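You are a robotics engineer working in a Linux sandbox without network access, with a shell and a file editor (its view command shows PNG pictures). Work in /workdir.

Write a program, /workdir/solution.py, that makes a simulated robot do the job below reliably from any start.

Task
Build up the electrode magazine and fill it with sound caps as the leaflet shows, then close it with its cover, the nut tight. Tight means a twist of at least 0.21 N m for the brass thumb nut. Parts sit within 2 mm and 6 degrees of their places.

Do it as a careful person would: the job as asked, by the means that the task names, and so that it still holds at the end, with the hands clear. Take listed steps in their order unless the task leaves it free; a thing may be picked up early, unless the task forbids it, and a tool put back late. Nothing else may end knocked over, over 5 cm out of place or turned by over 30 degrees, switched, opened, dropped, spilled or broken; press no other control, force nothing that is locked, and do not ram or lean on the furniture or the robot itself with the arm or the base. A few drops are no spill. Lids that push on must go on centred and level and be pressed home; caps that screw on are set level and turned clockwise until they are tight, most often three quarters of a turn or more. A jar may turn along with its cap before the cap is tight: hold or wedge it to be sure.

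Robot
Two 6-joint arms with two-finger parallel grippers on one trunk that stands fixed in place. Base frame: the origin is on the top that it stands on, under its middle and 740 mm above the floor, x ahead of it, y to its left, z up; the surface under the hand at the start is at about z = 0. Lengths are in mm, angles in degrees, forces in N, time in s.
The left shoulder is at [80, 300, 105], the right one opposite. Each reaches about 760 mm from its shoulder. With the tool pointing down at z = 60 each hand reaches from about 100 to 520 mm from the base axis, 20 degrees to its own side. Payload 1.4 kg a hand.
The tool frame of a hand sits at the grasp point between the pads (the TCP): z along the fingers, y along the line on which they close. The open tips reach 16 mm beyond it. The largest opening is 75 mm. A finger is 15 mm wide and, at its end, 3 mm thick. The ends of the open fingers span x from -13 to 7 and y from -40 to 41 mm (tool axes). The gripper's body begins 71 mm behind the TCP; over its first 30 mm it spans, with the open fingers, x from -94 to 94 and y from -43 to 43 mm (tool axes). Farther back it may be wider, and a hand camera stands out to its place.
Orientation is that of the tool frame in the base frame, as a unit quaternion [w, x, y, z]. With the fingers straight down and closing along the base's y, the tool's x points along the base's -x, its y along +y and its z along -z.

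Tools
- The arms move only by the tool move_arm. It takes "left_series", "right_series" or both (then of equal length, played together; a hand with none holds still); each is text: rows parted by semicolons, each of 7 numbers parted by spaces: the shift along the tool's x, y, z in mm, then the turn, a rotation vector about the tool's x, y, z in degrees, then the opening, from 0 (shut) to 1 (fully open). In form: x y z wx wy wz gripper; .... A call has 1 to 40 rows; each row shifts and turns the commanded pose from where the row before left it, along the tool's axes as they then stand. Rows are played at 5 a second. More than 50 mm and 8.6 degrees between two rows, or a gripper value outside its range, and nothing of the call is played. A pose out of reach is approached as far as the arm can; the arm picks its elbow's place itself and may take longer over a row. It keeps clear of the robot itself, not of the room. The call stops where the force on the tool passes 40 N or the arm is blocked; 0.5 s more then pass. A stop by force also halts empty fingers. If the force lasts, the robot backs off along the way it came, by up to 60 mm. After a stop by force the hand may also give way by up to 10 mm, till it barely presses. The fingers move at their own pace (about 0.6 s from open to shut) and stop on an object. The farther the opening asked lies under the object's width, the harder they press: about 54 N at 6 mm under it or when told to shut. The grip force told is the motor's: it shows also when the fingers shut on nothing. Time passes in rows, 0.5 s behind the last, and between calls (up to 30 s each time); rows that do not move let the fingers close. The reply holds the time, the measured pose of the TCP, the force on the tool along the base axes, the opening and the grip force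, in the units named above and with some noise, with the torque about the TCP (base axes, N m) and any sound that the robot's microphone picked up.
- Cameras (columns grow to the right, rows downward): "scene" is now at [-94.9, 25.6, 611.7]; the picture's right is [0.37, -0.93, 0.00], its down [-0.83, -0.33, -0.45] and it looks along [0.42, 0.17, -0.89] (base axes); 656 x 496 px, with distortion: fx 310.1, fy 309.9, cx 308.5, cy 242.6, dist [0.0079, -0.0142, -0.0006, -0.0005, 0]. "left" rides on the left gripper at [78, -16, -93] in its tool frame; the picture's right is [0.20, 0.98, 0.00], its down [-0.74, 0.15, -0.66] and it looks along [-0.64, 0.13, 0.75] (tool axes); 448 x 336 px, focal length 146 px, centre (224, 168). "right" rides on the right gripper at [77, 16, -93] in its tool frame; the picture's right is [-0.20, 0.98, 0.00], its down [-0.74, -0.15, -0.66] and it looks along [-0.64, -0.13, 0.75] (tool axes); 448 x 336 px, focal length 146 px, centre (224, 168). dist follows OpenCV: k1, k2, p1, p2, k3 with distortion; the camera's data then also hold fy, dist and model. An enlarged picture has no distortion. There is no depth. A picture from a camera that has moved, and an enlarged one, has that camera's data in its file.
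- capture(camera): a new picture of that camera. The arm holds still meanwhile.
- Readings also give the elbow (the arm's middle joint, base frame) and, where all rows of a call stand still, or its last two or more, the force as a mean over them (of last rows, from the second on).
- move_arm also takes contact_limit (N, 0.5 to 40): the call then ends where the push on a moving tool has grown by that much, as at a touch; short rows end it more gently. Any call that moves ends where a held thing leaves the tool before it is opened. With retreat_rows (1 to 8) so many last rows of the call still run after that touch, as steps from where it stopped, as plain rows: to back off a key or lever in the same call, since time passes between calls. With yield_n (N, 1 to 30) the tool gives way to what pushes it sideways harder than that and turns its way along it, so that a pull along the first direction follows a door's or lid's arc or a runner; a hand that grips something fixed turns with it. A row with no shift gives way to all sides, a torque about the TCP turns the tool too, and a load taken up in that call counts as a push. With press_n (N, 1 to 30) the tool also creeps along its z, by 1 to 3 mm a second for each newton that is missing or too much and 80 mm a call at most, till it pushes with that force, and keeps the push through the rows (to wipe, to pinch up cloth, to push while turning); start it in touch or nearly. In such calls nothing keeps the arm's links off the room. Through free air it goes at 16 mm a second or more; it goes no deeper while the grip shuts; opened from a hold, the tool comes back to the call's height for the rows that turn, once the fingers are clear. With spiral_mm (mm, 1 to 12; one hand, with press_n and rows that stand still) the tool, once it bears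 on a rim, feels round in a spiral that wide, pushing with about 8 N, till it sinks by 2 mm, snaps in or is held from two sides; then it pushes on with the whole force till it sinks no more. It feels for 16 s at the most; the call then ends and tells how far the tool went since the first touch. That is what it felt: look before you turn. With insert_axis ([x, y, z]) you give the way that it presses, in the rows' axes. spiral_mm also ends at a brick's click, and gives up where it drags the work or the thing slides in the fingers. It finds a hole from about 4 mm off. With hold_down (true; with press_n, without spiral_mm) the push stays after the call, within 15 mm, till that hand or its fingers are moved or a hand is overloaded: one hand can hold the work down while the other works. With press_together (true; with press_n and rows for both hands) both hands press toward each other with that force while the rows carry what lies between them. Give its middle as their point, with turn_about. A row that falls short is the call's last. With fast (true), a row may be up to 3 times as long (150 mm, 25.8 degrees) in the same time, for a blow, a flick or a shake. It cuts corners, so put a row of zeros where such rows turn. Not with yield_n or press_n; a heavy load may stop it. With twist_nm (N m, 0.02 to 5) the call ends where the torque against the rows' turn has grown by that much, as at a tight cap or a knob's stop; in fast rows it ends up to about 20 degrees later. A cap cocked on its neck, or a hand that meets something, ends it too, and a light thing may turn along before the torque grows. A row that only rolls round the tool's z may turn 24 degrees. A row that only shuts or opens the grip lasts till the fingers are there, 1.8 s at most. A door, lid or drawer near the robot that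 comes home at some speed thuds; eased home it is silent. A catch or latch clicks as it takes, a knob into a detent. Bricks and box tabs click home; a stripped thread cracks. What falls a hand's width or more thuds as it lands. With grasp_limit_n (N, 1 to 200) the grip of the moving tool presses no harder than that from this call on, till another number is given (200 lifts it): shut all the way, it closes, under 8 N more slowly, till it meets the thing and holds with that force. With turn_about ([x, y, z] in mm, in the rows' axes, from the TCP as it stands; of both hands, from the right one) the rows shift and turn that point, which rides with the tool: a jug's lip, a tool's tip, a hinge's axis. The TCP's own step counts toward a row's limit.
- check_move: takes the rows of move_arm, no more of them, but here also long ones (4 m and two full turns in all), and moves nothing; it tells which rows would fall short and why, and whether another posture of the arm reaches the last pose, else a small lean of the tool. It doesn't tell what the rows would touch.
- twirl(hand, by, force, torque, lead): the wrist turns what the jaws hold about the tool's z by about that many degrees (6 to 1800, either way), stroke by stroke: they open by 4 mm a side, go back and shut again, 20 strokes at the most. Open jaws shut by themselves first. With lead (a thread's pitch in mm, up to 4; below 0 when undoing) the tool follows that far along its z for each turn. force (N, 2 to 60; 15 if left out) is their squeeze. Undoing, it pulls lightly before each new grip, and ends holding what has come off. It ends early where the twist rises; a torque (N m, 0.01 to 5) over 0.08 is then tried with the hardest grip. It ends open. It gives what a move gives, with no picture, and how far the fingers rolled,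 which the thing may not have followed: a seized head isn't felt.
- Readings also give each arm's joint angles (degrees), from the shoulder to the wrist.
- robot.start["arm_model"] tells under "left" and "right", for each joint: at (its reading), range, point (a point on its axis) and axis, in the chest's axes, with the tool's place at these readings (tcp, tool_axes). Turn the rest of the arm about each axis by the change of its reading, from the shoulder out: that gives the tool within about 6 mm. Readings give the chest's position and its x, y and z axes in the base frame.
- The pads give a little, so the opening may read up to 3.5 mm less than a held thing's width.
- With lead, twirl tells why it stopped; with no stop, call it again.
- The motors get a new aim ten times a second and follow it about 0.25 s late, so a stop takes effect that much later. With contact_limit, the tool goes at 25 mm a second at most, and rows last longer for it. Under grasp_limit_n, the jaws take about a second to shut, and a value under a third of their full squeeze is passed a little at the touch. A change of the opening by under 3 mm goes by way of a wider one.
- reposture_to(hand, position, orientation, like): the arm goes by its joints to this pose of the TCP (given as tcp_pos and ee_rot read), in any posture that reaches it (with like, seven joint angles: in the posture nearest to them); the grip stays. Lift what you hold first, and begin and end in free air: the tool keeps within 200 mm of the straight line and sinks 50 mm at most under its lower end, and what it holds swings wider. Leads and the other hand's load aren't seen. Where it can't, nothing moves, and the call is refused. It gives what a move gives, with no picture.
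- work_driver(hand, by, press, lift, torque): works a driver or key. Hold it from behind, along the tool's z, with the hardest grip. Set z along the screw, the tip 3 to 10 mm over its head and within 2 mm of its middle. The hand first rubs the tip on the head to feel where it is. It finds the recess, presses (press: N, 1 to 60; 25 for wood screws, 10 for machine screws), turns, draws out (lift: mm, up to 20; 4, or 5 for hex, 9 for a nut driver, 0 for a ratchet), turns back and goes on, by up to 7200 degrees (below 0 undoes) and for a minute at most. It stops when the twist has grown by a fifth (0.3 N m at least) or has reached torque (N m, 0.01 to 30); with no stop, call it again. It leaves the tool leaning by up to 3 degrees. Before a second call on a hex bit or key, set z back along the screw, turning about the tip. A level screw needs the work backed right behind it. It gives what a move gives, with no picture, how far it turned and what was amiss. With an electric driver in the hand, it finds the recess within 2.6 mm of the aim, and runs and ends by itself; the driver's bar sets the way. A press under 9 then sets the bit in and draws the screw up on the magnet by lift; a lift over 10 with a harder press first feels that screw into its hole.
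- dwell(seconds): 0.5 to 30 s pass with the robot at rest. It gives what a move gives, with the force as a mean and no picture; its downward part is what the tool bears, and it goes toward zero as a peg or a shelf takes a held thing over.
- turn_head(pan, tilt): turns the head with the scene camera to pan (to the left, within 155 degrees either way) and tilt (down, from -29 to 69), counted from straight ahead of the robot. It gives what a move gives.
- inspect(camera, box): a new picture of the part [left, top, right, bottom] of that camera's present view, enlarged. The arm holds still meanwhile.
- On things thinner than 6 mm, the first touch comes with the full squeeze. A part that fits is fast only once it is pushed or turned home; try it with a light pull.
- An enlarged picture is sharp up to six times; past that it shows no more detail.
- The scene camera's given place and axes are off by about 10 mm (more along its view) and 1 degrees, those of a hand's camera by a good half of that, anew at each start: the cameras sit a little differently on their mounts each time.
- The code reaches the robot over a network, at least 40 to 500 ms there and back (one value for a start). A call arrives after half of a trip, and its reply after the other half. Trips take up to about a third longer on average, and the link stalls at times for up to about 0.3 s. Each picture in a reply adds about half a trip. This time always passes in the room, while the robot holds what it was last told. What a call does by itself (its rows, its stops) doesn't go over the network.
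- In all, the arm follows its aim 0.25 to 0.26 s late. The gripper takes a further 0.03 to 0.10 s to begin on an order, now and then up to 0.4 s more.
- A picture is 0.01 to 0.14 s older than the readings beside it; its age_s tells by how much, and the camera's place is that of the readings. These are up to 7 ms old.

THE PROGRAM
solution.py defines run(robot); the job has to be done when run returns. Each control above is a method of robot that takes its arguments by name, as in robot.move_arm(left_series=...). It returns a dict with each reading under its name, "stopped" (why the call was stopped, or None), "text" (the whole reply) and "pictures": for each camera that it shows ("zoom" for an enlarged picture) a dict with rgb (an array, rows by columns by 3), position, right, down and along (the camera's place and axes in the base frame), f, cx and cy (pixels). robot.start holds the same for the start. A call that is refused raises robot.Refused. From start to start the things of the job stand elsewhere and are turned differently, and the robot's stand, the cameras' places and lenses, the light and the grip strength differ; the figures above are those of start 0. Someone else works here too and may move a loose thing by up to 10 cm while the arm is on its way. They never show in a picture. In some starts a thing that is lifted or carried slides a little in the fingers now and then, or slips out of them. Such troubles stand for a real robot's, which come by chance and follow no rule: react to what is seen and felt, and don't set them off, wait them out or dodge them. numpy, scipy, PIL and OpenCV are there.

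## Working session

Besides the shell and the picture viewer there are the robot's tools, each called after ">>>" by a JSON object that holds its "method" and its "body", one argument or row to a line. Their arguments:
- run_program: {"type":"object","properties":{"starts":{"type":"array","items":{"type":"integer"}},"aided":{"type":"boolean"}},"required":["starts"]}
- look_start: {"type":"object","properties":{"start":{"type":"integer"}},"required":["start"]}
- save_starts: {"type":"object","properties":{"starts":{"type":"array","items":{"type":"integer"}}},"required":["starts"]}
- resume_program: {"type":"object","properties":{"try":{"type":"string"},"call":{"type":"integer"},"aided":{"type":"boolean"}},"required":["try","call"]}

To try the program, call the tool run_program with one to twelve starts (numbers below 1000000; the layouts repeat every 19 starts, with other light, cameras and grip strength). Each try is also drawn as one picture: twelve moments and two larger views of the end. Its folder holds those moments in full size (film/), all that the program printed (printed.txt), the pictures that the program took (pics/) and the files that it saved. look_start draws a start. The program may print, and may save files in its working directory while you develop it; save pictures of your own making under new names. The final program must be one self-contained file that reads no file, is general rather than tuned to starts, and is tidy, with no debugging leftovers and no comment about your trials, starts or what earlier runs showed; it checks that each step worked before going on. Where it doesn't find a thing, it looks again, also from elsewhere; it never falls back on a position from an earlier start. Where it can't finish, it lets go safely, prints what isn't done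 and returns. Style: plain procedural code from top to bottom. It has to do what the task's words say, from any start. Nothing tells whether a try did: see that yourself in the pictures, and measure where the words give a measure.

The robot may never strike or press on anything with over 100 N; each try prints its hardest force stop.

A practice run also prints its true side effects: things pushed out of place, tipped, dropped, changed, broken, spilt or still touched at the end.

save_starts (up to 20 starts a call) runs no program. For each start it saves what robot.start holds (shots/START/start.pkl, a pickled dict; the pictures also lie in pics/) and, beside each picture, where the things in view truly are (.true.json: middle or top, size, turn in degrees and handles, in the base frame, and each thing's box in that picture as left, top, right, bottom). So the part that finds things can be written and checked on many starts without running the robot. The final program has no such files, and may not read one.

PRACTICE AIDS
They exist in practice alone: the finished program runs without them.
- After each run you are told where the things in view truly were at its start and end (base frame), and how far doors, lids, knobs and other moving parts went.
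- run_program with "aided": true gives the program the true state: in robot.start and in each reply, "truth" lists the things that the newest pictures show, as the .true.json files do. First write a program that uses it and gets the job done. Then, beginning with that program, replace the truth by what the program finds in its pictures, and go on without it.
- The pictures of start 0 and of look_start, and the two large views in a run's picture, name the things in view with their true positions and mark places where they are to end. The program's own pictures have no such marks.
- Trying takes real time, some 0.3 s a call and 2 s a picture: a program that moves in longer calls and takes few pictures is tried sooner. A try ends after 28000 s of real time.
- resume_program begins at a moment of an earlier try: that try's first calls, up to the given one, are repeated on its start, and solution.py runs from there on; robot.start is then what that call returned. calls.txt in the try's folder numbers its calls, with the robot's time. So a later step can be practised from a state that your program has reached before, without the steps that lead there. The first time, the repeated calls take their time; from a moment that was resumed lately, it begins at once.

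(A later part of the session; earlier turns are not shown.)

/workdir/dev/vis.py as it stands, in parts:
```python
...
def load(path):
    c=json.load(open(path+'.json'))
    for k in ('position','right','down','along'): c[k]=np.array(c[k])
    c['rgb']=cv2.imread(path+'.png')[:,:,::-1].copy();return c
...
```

>>> {"method": "run_program", "body": {
  "starts": [0,1,4,7,9,12,15,8],
  "aided": true
}}

```text
start 0: the program ran to its end; ended at 20 s after 41 calls; force stops 0; side effects: none; picture: runs/008_start0/film.png
truly, at the start (base frame, mm): black cap carrier middle [268.0, 371.0, 13.0], turned 29.0 degrees; red end stop middle [271.0, 10.0, 11.0], turned -103.0 degrees; domed copper cap middle [287.0, -188.0, 11.0], turned 123.0 degrees; domed copper cap middle [107.0, 170.0, 11.0], turned -62.0 degrees; pointed silver cap middle [177.0, -177.0, 16.0], turned -168.0 degrees; domed copper cap middle [408.0, -144.0, 11.0], turned 32.0 degrees; pointed silver cap middle [417.0, -4.0, 12.0], turned -117.0 degrees; pointed silver cap middle [363.0, 258.0, 12.0], turned -144.0 degrees; domed copper cap middle [429.0, -94.0, 11.0], turned 9.0 degrees; domed copper cap middle [173.0, -89.0, 15.0], turned -11.0 degrees; pointed silver cap middle [494.0, 117.0, 12.0], turned -76.0 degrees; domed copper cap middle [166.0, 108.0, 11.0], turned -133.0 degrees; clear magazine cover middle [456.0, 516.0, 8.0], turned 175.0 degrees; brass thumb nut middle [579.0, 62.0, 9.0], turned -82.0 degrees; leaflet middle [601.0, -249.0, 133.0], turned -149.0 degrees; burnt welding cap middle [245.0, -37.0, 14.0], turned -135.0 degrees
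truly, at the end (base frame, mm): black cap carrier middle [268.0, 371.0, 13.0], turned 29.0 degrees; red end stop middle [271.0, 10.0, 11.0], turned -103.0 degrees; domed copper cap middle [287.0, -188.0, 11.0], turned 123.0 degrees; domed copper cap middle [107.0, 170.0, 11.0], turned -62.0 degrees; pointed silver cap middle [177.0, -177.0, 16.0], turned -168.0 degrees; domed copper cap middle [408.0, -144.0, 11.0], turned 32.0 degrees; pointed silver cap middle [417.0, -4.0, 12.0], turned -117.0 degrees; pointed silver cap middle [363.0, 258.0, 12.0], turned -144.0 degrees; domed copper cap middle [429.0, -94.0, 11.0], turned 9.0 degrees; domed copper cap middle [173.0, -89.0, 15.0], turned -11.0 degrees; pointed silver cap middle [494.0, 117.0, 12.0], turned -76.0 degrees; domed copper cap middle [166.0, 108.0, 11.0], turned -133.0 degrees; clear magazine cover middle [456.0, 516.0, 8.0], turned 175.0 degrees; brass thumb nut middle [579.0, 62.0, 9.0], turned -82.0 degrees; hand brush middle [262.0, -559.0, 39.0], turned -57.0 degrees; burnt welding cap middle [143.0, -71.0, 14.0], turned -135.0 degrees

start 1: the program ran to its end; ended at 53 s after 53 calls; force stops 0; side effects: none; picture: runs/008_start1/film.png
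truly, at the start (base frame, mm): black cap carrier middle [241.0, 49.0, 13.0], turned -177.0 degrees; red end stop middle [394.0, -143.0, 11.0], turned -99.0 degrees; domed copper cap middle [117.0, -147.0, 11.0], turned 77.0 degrees; domed copper cap middle [474.0, -221.0, 11.0], turned -20.0 degrees; pointed silver cap middle [207.0, -603.0, 12.0], turned 123.0 degrees; domed copper cap middle [344.0, -595.0, 11.0], turned -139.0 degrees; pointed silver cap middle [299.0, -588.0, 12.0], turned -36.0 degrees; domed copper cap middle [436.0, -306.0, 11.0], turned -40.0 degrees; domed copper cap middle [425.0, -208.0, 11.0], turned 25.0 degrees; pointed silver cap middle [184.0, -303.0, 8.0], turned -168.0 degrees; domed copper cap middle [413.0, -258.0, 11.0], turned 64.0 degrees; clear magazine cover middle [317.0, 264.0, 8.0], turned 127.0 degrees; brass thumb nut middle [150.0, -258.0, 9.0], turned -6.0 degrees; burnt welding cap middle [299.0, -353.0, 14.0], turned -90.0 degrees; blue cap tray middle [275.0, -425.0, 5.0], turned -90.0 degrees; burnt welding cap middle [251.0, -449.0, 14.0], turned -90.0 degrees
truly, at the end (base frame, mm): black cap carrier middle [241.0, 49.0, 13.0], turned -177.0 degrees; red end stop middle [394.0, -143.0, 11.0], turned -99.0 degrees; domed copper cap middle [117.0, -147.0, 11.0], turned 77.0 degrees; domed copper cap middle [474.0, -221.0, 11.0], turned -20.0 degrees; pointed silver cap middle [196.0, -455.0, 16.0], turned 17.0 degrees; domed copper cap middle [425.0, -208.0, 11.0], turned 25.0 degrees; pointed silver cap middle [184.0, -303.0, 8.0], turned -168.0 degrees; clear magazine cover middle [317.0, 264.0, 8.0], turned 127.0 degrees; brass thumb nut middle [150.0, -258.0, 9.0], turned -6.0 degrees; white spatter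 guard middle [190.0, 710.0, 8.0], turned -90.0 degrees; burnt welding cap middle [299.0, -353.0, 14.0], turned -90.0 degrees; leaflet middle [713.0, -131.0, 133.0], turned -89.0 degrees

start 4: the program ran to its end; ended at 45 s after 47 calls; force stops 0; side effects: none; picture: runs/008_start4/film.png
truly, at the start (base frame, mm): black cap carrier middle [154.0, -177.0, 13.0], turned -53.0 degrees; red end stop middle [543.0, -406.0, 15.0], turned 6.0 degrees; domed copper cap middle [768.0, -151.0, 11.0], turned -89.0 degrees; domed copper cap middle [512.0, -109.0, 11.0], turned -30.0 degrees; pointed silver cap middle [652.0, -79.0, 12.0], turned 70.0 degrees; domed copper cap middle [546.0, -301.0, 15.0], turned -41.0 degrees; pointed silver cap middle [680.0, -453.0, 12.0], turned -17.0 degrees; pointed silver cap middle [527.0, -483.0, 12.0], turned 65.0 degrees; domed copper cap middle [235.0, -273.0, 11.0], turned -167.0 degrees; domed copper cap middle [277.0, -210.0, 11.0], turned 57.0 degrees; pointed silver cap middle [280.0, -264.0, 12.0], turned 85.0 degrees; domed copper cap middle [325.0, -322.0, 11.0], turned 98.0 degrees; clear magazine cover middle [271.0, 182.0, 8.0], turned 140.0 degrees; brass thumb nut middle [547.0, -29.0, 9.0], turned 165.0 degrees; vacuum flask middle [375.0, 530.0, 127.0], turned -45.0 degrees; leaflet middle [654.0, 219.0, 133.0], turned -45.0 degrees
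truly, at the end (base frame, mm): black cap carrier middle [154.0, -177.0, 13.0], turned -53.0 degrees; red end stop middle [543.0, -406.0, 15.0], turned 6.0 degrees; domed copper cap middle [768.0, -151.0, 11.0], turned -89.0 degrees; domed copper cap middle [512.0, -109.0, 11.0], turned -30.0 degrees; pointed silver cap middle [652.0, -79.0, 12.0], turned 70.0 degrees; domed copper cap middle [546.0, -301.0, 15.0], turned -41.0 degrees; pointed silver cap middle [680.0, -453.0, 12.0], turned -17.0 degrees; domed copper cap middle [235.0, -273.0, 11.0], turned -167.0 degrees; domed copper cap middle [277.0, -210.0, 11.0], turned 57.0 degrees; pointed silver cap middle [280.0, -264.0, 12.0], turned 85.0 degrees; domed copper cap middle [325.0, -322.0, 11.0], turned 98.0 degrees; clear magazine cover middle [271.0, 182.0, 8.0], turned 140.0 degrees; brass thumb nut middle [547.0, -29.0, 9.0], turned 165.0 degrees; white spatter guard middle [-297.0, 424.0, 8.0], turned -45.0 degrees; vacuum flask middle [375.0, 530.0, 127.0], turned -45.0 degrees; flask cup middle [375.0, 530.0, 232.0], turned -45.0 degrees

start 7: the program ran to its end; ended at 15 s after 41 calls; force stops 0; side effects: none; picture: runs/008_start7/film.png
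truly, at the start (base frame, mm): black cap carrier middle [113.0, 148.0, 13.0], turned -132.0 degrees; red end stop middle [555.0, -108.0, 11.0], turned 39.0 degrees; domed copper cap middle [266.0, -342.0, 11.0], turned -19.0 degrees; domed copper cap middle [498.0, -92.0, 11.0], turned 132.0 degrees; pointed silver cap middle [646.0, -167.0, 12.0], turned -129.0 degrees; domed copper cap middle [707.0, -422.0, 11.0], turned -85.0 degrees; pointed silver cap middle [457.0, -266.0, 12.0], turned 30.0 degrees; pointed silver cap middle [287.0, -65.0, 12.0], turned -29.0 degrees; domed copper cap middle [231.0, -148.0, 11.0], turned 153.0 degrees; domed copper cap middle [536.0, -382.0, 15.0], turned 49.0 degrees; pointed silver cap middle [623.0, -349.0, 16.0], turned -13.0 degrees; domed copper cap middle [363.0, -300.0, 11.0], turned 100.0 degrees; clear magazine cover middle [360.0, 109.0, 8.0], turned 4.0 degrees; brass thumb nut middle [520.0, -5.0, 9.0], turned -154.0 degrees; burnt welding cap middle [532.0, -250.0, 14.0], turned -45.0 degrees; blue cap tray middle [566.0, -318.0, 5.0], turned -45.0 degrees
truly, at the end (base frame, mm): black cap carrier middle [113.0, 148.0, 13.0], turned -132.0 degrees; red end stop middle [555.0, -108.0, 11.0], turned 39.0 degrees; domed copper cap middle [266.0, -342.0, 11.0], turned -19.0 degrees; domed copper cap middle [498.0, -92.0, 11.0], turned 132.0 degrees; pointed silver cap middle [646.0, -167.0, 12.0], turned -129.0 degrees; domed copper cap middle [707.0, -422.0, 11.0], turned -85.0 degrees; pointed silver cap middle [457.0, -266.0, 12.0], turned 30.0 degrees; pointed silver cap middle [287.0, -65.0, 12.0], turned -29.0 degrees; domed copper cap middle [231.0, -148.0, 11.0], turned 153.0 degrees; domed copper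 cap middle [536.0, -382.0, 15.0], turned 49.0 degrees; pointed silver cap middle [623.0, -349.0, 16.0], turned -13.0 degrees; domed copper cap middle [363.0, -300.0, 11.0], turned 100.0 degrees; clear magazine cover middle [360.0, 109.0, 8.0], turned 4.0 degrees; brass thumb nut middle [520.0, -5.0, 9.0], turned -154.0 degrees; white spatter guard middle [-297.0, 424.0, 8.0], turned -45.0 degrees; vacuum flask middle [375.0, 530.0, 127.0], turned -45.0 degrees

start 9: the program ran to its end; ended at 19 s after 41 calls; force stops 0; side effects: none; picture: runs/008_start9/film.png
truly, at the start (base frame, mm): black cap carrier middle [536.0, 278.0, 13.0], turned -123.0 degrees; red end stop middle [136.0, 178.0, 11.0], turned -98.0 degrees; domed copper cap middle [183.0, 195.0, 11.0], turned -169.0 degrees; domed copper cap middle [544.0, 113.0, 11.0], turned -130.0 degrees; pointed silver cap middle [167.0, -98.0, 16.0], turned -172.0 degrees; domed copper cap middle [464.0, -43.0, 11.0], turned -155.0 degrees; pointed silver cap middle [123.0, -141.0, 12.0], turned -96.0 degrees; pointed silver cap middle [99.0, 131.0, 12.0], turned 58.0 degrees; domed copper cap middle [392.0, -63.0, 11.0], turned -90.0 degrees; domed copper cap middle [219.0, 237.0, 11.0], turned -39.0 degrees; pointed silver cap middle [339.0, -126.0, 12.0], turned 20.0 degrees; domed copper cap middle [260.0, 91.0, 8.0], turned -32.0 degrees; clear magazine cover middle [754.0, 378.0, 8.0], turned -136.0 degrees; brass thumb nut middle [418.0, 21.0, 9.0], turned 126.0 degrees; hand brush middle [297.0, -524.0, 39.0], turned -57.0 degrees; blue cap tray middle [212.0, -35.0, 5.0], turned -135.0 degrees
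truly, at the end (base frame, mm): black cap carrier middle [536.0, 278.0, 13.0], turned -123.0 degrees; red end stop middle [136.0, 178.0, 11.0], turned -98.0 degrees; domed copper cap middle [183.0, 195.0, 11.0], turned -169.0 degrees; domed copper cap middle [544.0, 113.0, 11.0], turned -130.0 degrees; pointed silver cap middle [167.0, -98.0, 16.0], turned -172.0 degrees; domed copper cap middle [464.0, -43.0, 11.0], turned -155.0 degrees; pointed silver cap middle [123.0, -141.0, 12.0], turned -96.0 degrees; pointed silver cap middle [99.0, 131.0, 12.0], turned 58.0 degrees; domed copper cap middle [392.0, -63.0, 11.0], turned -90.0 degrees; domed copper cap middle [219.0, 237.0, 11.0], turned -39.0 degrees; pointed silver cap middle [339.0, -126.0, 12.0], turned 20.0 degrees; domed copper cap middle [260.0, 91.0, 8.0], turned -32.0 degrees; clear magazine cover middle [754.0, 378.0, 8.0], turned -136.0 degrees; brass thumb nut middle [418.0, 21.0, 9.0], turned 126.0 degrees; hand brush middle [297.0, -524.0, 39.0], turned -57.0 degrees

start 12: the program ran to its end; ended at 17 s after 41 calls; force stops 0; side effects: none; picture: runs/008_start12/film.png
truly, at the start (base frame, mm): black cap carrier middle [604.0, 200.0, 13.0], turned -20.0 degrees; red end stop middle [497.0, 72.0, 11.0], turned 117.0 degrees; domed copper cap middle [467.0, 69.0, 8.0], turned -138.0 degrees; domed copper cap middle [311.0, -212.0, 11.0], turned -32.0 degrees; pointed silver cap middle [-19.0, -78.0, 12.0], turned -76.0 degrees; domed copper cap middle [178.0, 250.0, 11.0], turned -142.0 degrees; pointed silver cap middle [252.0, -53.0, 16.0], turned -66.0 degrees; pointed silver cap middle [511.0, -25.0, 12.0], turned -3.0 degrees; domed copper cap middle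 [235.0, 215.0, 11.0], turned 124.0 degrees; domed copper cap middle [182.0, 156.0, 11.0], turned -133.0 degrees; pointed silver cap middle [407.0, -73.0, 12.0], turned -97.0 degrees; domed copper cap middle [238.0, -164.0, 15.0], turned 146.0 degrees; clear magazine cover middle [711.0, 391.0, 8.0], turned 129.0 degrees; brass thumb nut middle [264.0, 255.0, 9.0], turned 9.0 degrees; hand brush middle [297.0, -524.0, 39.0], turned -57.0 degrees; burnt welding cap middle [302.0, -2.0, 14.0], turned -135.0 degrees
truly, at the end (base frame, mm): black cap carrier middle [604.0, 200.0, 13.0], turned -20.0 degrees; red end stop middle [497.0, 72.0, 11.0], turned 117.0 degrees; domed copper cap middle [467.0, 69.0, 8.0], turned -138.0 degrees; domed copper cap middle [311.0, -212.0, 11.0], turned -32.0 degrees; pointed silver cap middle [-19.0, -78.0, 12.0], turned -76.0 degrees; domed copper cap middle [178.0, 250.0, 11.0], turned -142.0 degrees; pointed silver cap middle [252.0, -53.0, 16.0], turned -66.0 degrees; pointed silver cap middle [511.0, -25.0, 12.0], turned -3.0 degrees; domed copper cap middle [235.0, 215.0, 11.0], turned 124.0 degrees; domed copper cap middle [182.0, 156.0, 11.0], turned -133.0 degrees; pointed silver cap middle [407.0, -73.0, 12.0], turned -97.0 degrees; domed copper cap middle [238.0, -164.0, 15.0], turned 146.0 degrees; clear magazine cover middle [711.0, 391.0, 8.0], turned 129.0 degrees; brass thumb nut middle [264.0, 255.0, 9.0], turned 9.0 degrees; hand brush middle [297.0, -524.0, 39.0], turned -57.0 degrees

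start 15: the program ran to its end; ended at 31 s after 41 calls; force stops 0; side effects: none; picture: runs/008_start15/film.png
truly, at the start (base frame, mm): black cap carrier middle [380.0, 367.0, 13.0], turned 94.0 degrees; red end stop middle [147.0, -144.0, 15.0], turned 107.0 degrees; domed copper cap middle [218.0, -115.0, 15.0], turned 94.0 degrees; domed copper cap middle [209.0, 178.0, 11.0], turned -141.0 degrees; pointed silver cap middle [262.0, 254.0, 12.0], turned 141.0 degrees; domed copper cap middle [368.0, -53.0, 11.0], turned 130.0 degrees; pointed silver cap middle [336.0, -98.0, 8.0], turned -143.0 degrees; pointed silver cap middle [293.0, -153.0, 12.0], turned 138.0 degrees; domed copper cap middle [433.0, -92.0, 11.0], turned -112.0 degrees; domed copper cap middle [414.0, -6.0, 11.0], turned 163.0 degrees; pointed silver cap middle [243.0, -218.0, 12.0], turned -15.0 degrees; domed copper cap middle [292.0, -17.0, 11.0], turned -18.0 degrees; clear magazine cover middle [717.0, 379.0, 8.0], turned -162.0 degrees; brass thumb nut middle [471.0, 229.0, 9.0], turned -101.0 degrees; burnt welding cap middle [245.0, -37.0, 14.0], turned -135.0 degrees; hand brush middle [262.0, -559.0, 39.0], turned -57.0 degrees
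truly, at the end (base frame, mm): black cap carrier middle [380.0, 367.0, 13.0], turned 94.0 degrees; red end stop middle [147.0, -144.0, 15.0], turned 107.0 degrees; domed copper cap middle [218.0, -115.0, 15.0], turned 94.0 degrees; domed copper cap middle [209.0, 178.0, 11.0], turned -141.0 degrees; pointed silver cap middle [262.0, 254.0, 12.0], turned 141.0 degrees; domed copper cap middle [368.0, -53.0, 11.0], turned 130.0 degrees; pointed silver cap middle [336.0, -98.0, 8.0], turned -143.0 degrees; pointed silver cap middle [293.0, -153.0, 12.0], turned 138.0 degrees; domed copper cap middle [433.0, -92.0, 11.0], turned -112.0 degrees; domed copper cap middle [414.0, -6.0, 11.0], turned 163.0 degrees; pointed silver cap middle [243.0, -218.0, 12.0], turned -15.0 degrees; domed copper cap middle [292.0, -17.0, 11.0], turned -18.0 degrees; clear magazine cover middle [717.0, 379.0, 8.0], turned -162.0 degrees; brass thumb nut middle [471.0, 229.0, 9.0], turned -101.0 degrees; hand brush middle [262.0, -559.0, 39.0], turned -57.0 degrees; burnt welding cap middle [143.0, -71.0, 14.0], turned -135.0 degrees

start 8: the program ran to its end; ended at 30 s after 41 calls; force stops 0; side effects: none; picture: runs/008_start8/film.png
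truly, at the start (base frame, mm): black cap carrier middle [195.0, 8.0, 13.0], turned 4.0 degrees; red end stop middle [439.0, -196.0, 11.0], turned -4.0 degrees; domed copper cap middle [474.0, -193.0, 11.0], turned 94.0 degrees; pointed silver cap middle [396.0, -452.0, 16.0], turned -118.0 degrees; domed copper cap middle [499.0, -248.0, 11.0], turned 114.0 degrees; pointed silver cap middle [159.0, -558.0, 12.0], turned -112.0 degrees; pointed silver cap middle [314.0, -117.0, 12.0], turned 62.0 degrees; domed copper cap middle [155.0, -453.0, 11.0], turned 80.0 degrees; domed copper cap middle [210.0, -277.0, 11.0], turned -121.0 degrees; pointed silver cap middle [458.0, -362.0, 8.0], turned -54.0 degrees; domed copper cap middle [363.0, -556.0, 15.0], turned -130.0 degrees; clear magazine cover middle [452.0, 173.0, 8.0], turned -18.0 degrees; brass thumb nut middle [507.0, -107.0, 9.0], turned -65.0 degrees; burnt welding cap middle [356.0, -416.0, 14.0], turned -86.0 degrees; blue cap tray middle [337.0, -489.0, 5.0], turned -86.0 degrees; burnt welding cap middle [314.0, -515.0, 14.0], turned -86.0 degrees
truly, at the end (base frame, mm): black cap carrier middle [195.0, 8.0, 13.0], turned 4.0 degrees; red end stop middle [439.0, -196.0, 11.0], turned -4.0 degrees; domed copper cap middle [137.0, -338.0, 11.0], turned 159.0 degrees; domed copper cap middle [474.0, -193.0, 11.0], turned 94.0 degrees; pointed silver cap middle [396.0, -452.0, 16.0], turned -118.0 degrees; domed copper cap middle [499.0, -248.0, 11.0], turned 114.0 degrees; pointed silver cap middle [159.0, -558.0, 12.0], turned -112.0 degrees; pointed silver cap middle [314.0, -117.0, 12.0], turned 62.0 degrees; domed copper cap middle [155.0, -453.0, 11.0], turned 80.0 degrees; domed copper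 cap middle [210.0, -277.0, 11.0], turned -121.0 degrees; pointed silver cap middle [458.0, -362.0, 8.0], turned -54.0 degrees; domed copper cap middle [363.0, -556.0, 15.0], turned -130.0 degrees; clear magazine cover middle [452.0, 173.0, 8.0], turned -18.0 degrees; brass thumb nut middle [507.0, -107.0, 9.0], turned -65.0 degrees; burnt welding cap middle [314.0, -515.0, 14.0], turned -86.0 degrees; blue cap tray middle [337.0, -489.0, 5.0], turned -86.0 degrees
```

```bash
cd /workdir; ls runs; df -h . | tail -1; du -sh runs
```

```text
002_start1
003_start1
004_start1
005_start1
005_start3
005_start5
006_start1
006_start3
007_start1
008_start0
008_start1
008_start12
008_start15
008_start4
008_start7
008_start8
008_start9
/dev/vda        252G  2.0G   80G   3% /
614M	runs
```

```bash
cd /workdir; cat runs/008_start*/printed.txt | head; python3 - <<'EOF'
import pickle,numpy as np,cv2
L=pickle.load(open('runs/008_start1/log.pkl','rb'))
print([(l['tag'],len(l.get('tiles',[]))) for l in L])
ims=[l['zoom']['rgb'] for l in L if l['tag']=='side']
print([i.shape for i in ims])
g=lambda i:np.clip(255*(i/255.)**.6,0,255).astype(np.uint8)
if len(ims)>=6: cv2.imwrite('pics/a.png',g(np.vstack([np.hstack(ims[0:2]),np.hstack([ims[4],ims[-1]])]))[:,:,::-1])
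ims=[l['full']['rgb'] for l in L[:4]]
cv2.imwrite('pics/b.png',np.vstack([np.hstack(ims[0:2]),np.hstack(ims[2:4])])[:,:,::-1])
EOF
```

```text
[('az0', 6), ('az0', 6), ('az100', 6), ('az100', 6), ('side', 0), ('side', 0), ('side', 0), ('side', 0), ('side', 0), ('side', 0), ('side', 0), ('side', 0)]
[(502, 656, 3), (502, 656, 3), (502, 656, 3), (502, 656, 3), (502, 656, 3), (502, 656, 3), (502, 656, 3), (502, 656, 3)]
```

View /workdir/pics/a.png

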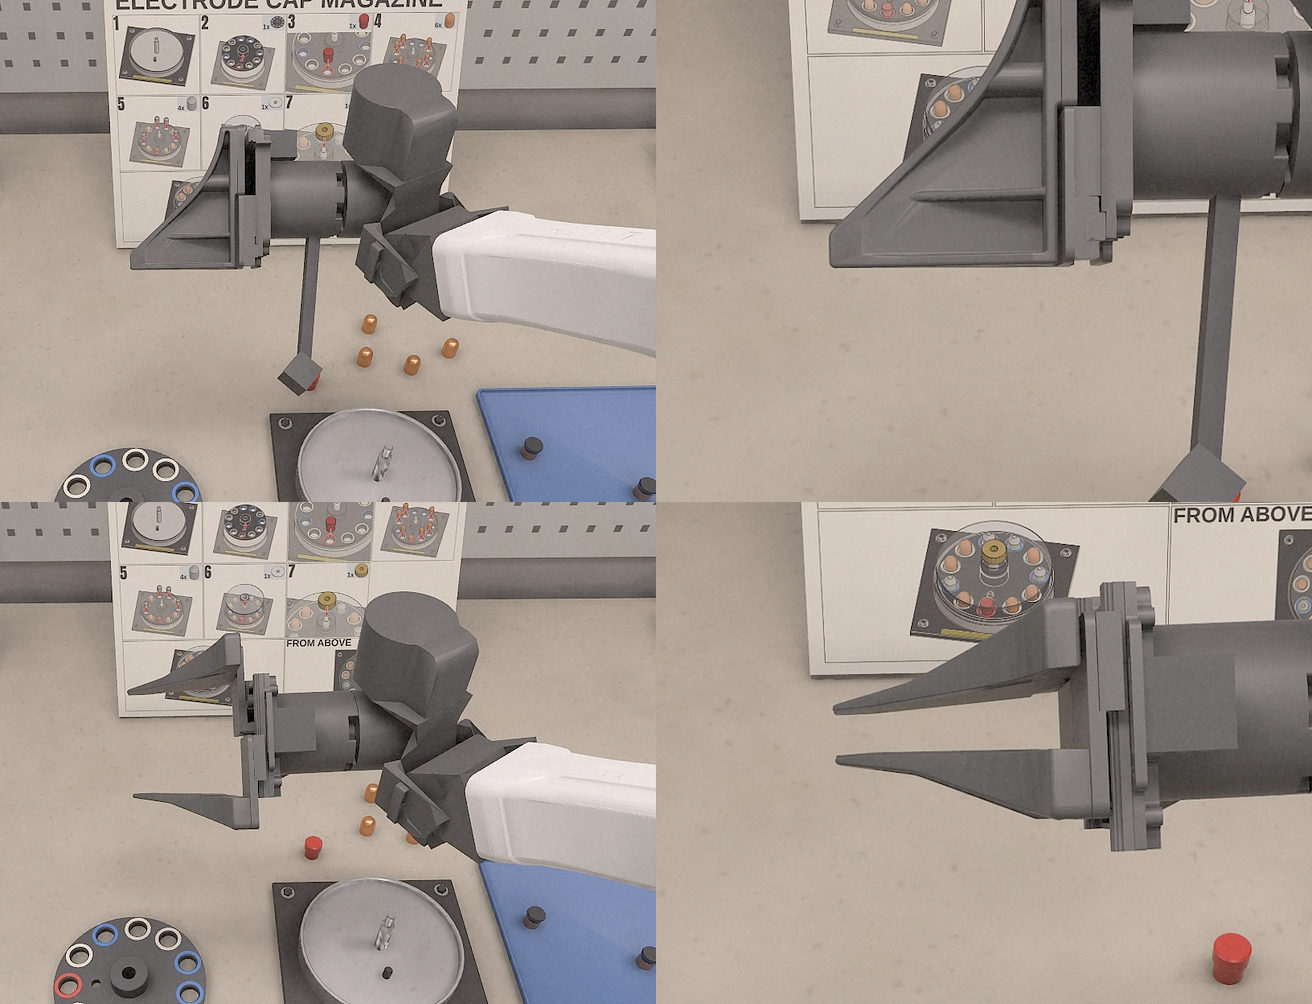

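View /workdir/pics/b.png

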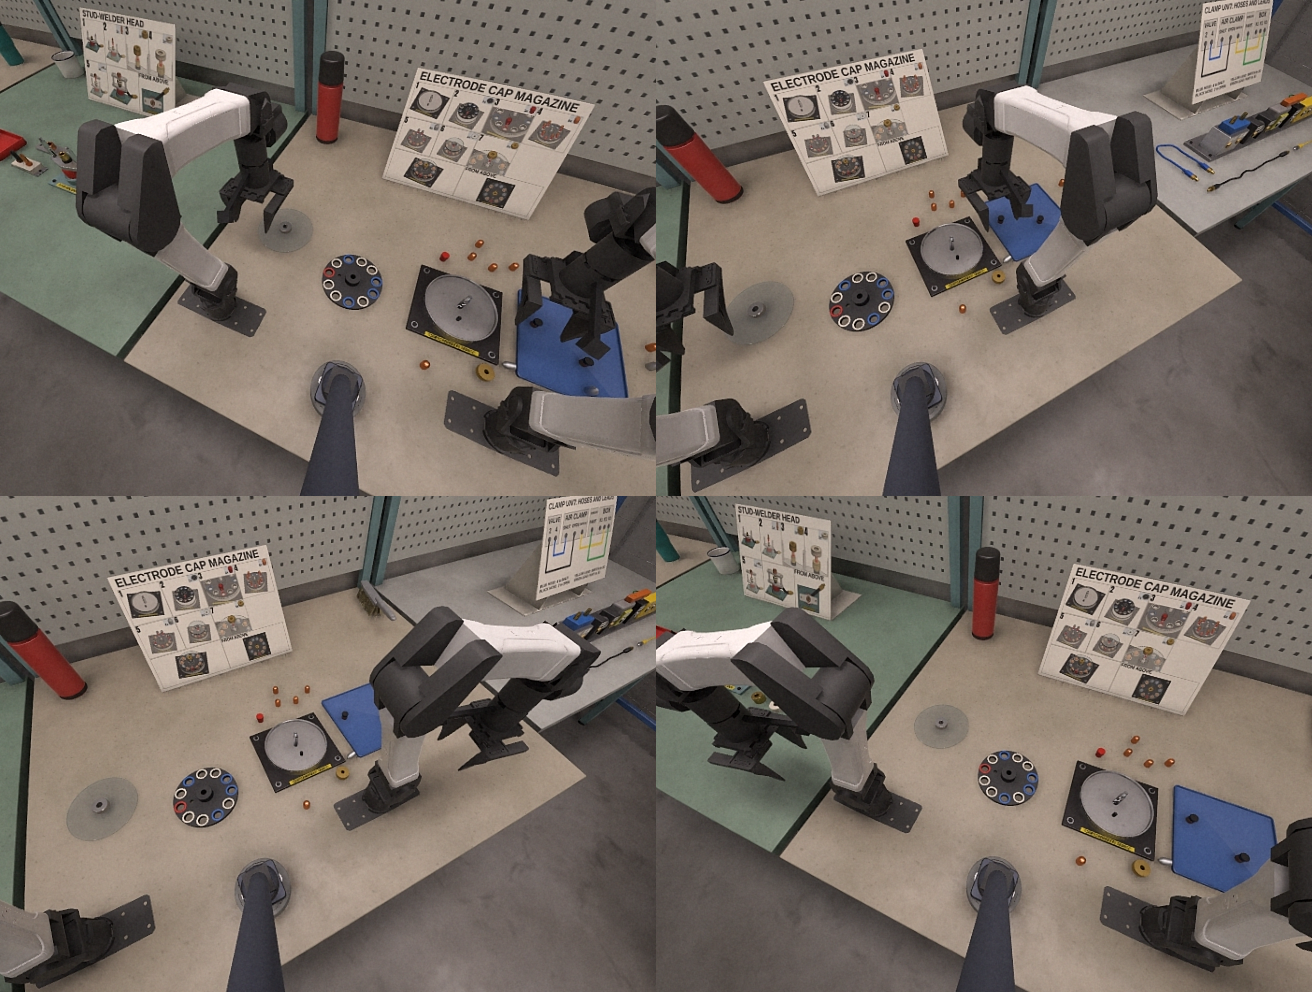

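```bash
cd /workdir; ls; ls dev runs; wc -l dev/*.py
```

```text
cal1.pkl
cal3.pkl
dev
housing.pkl
pics
runs
scenefix.pkl
sheet.py
shots
solution.py
start0
t1.py
t2.py
t3.py
t4.py
t5.py
t6.py
t7.py
t8.py
t9.py
tab.py
dev:
exp1.py
exp2.py
exp3.py
kin.py
vis.py

runs:
002_start1
003_start1
004_start1
005_start1
005_start3
005_start5
006_start1
006_start3
007_start1
008_start0
008_start1
008_start12
008_start15
008_start4
008_start7
008_start8
008_start9
   50 dev/exp1.py
   42 dev/exp2.py
   41 dev/exp3.py
   54 dev/kin.py
   38 dev/vis.py
  225 total
```

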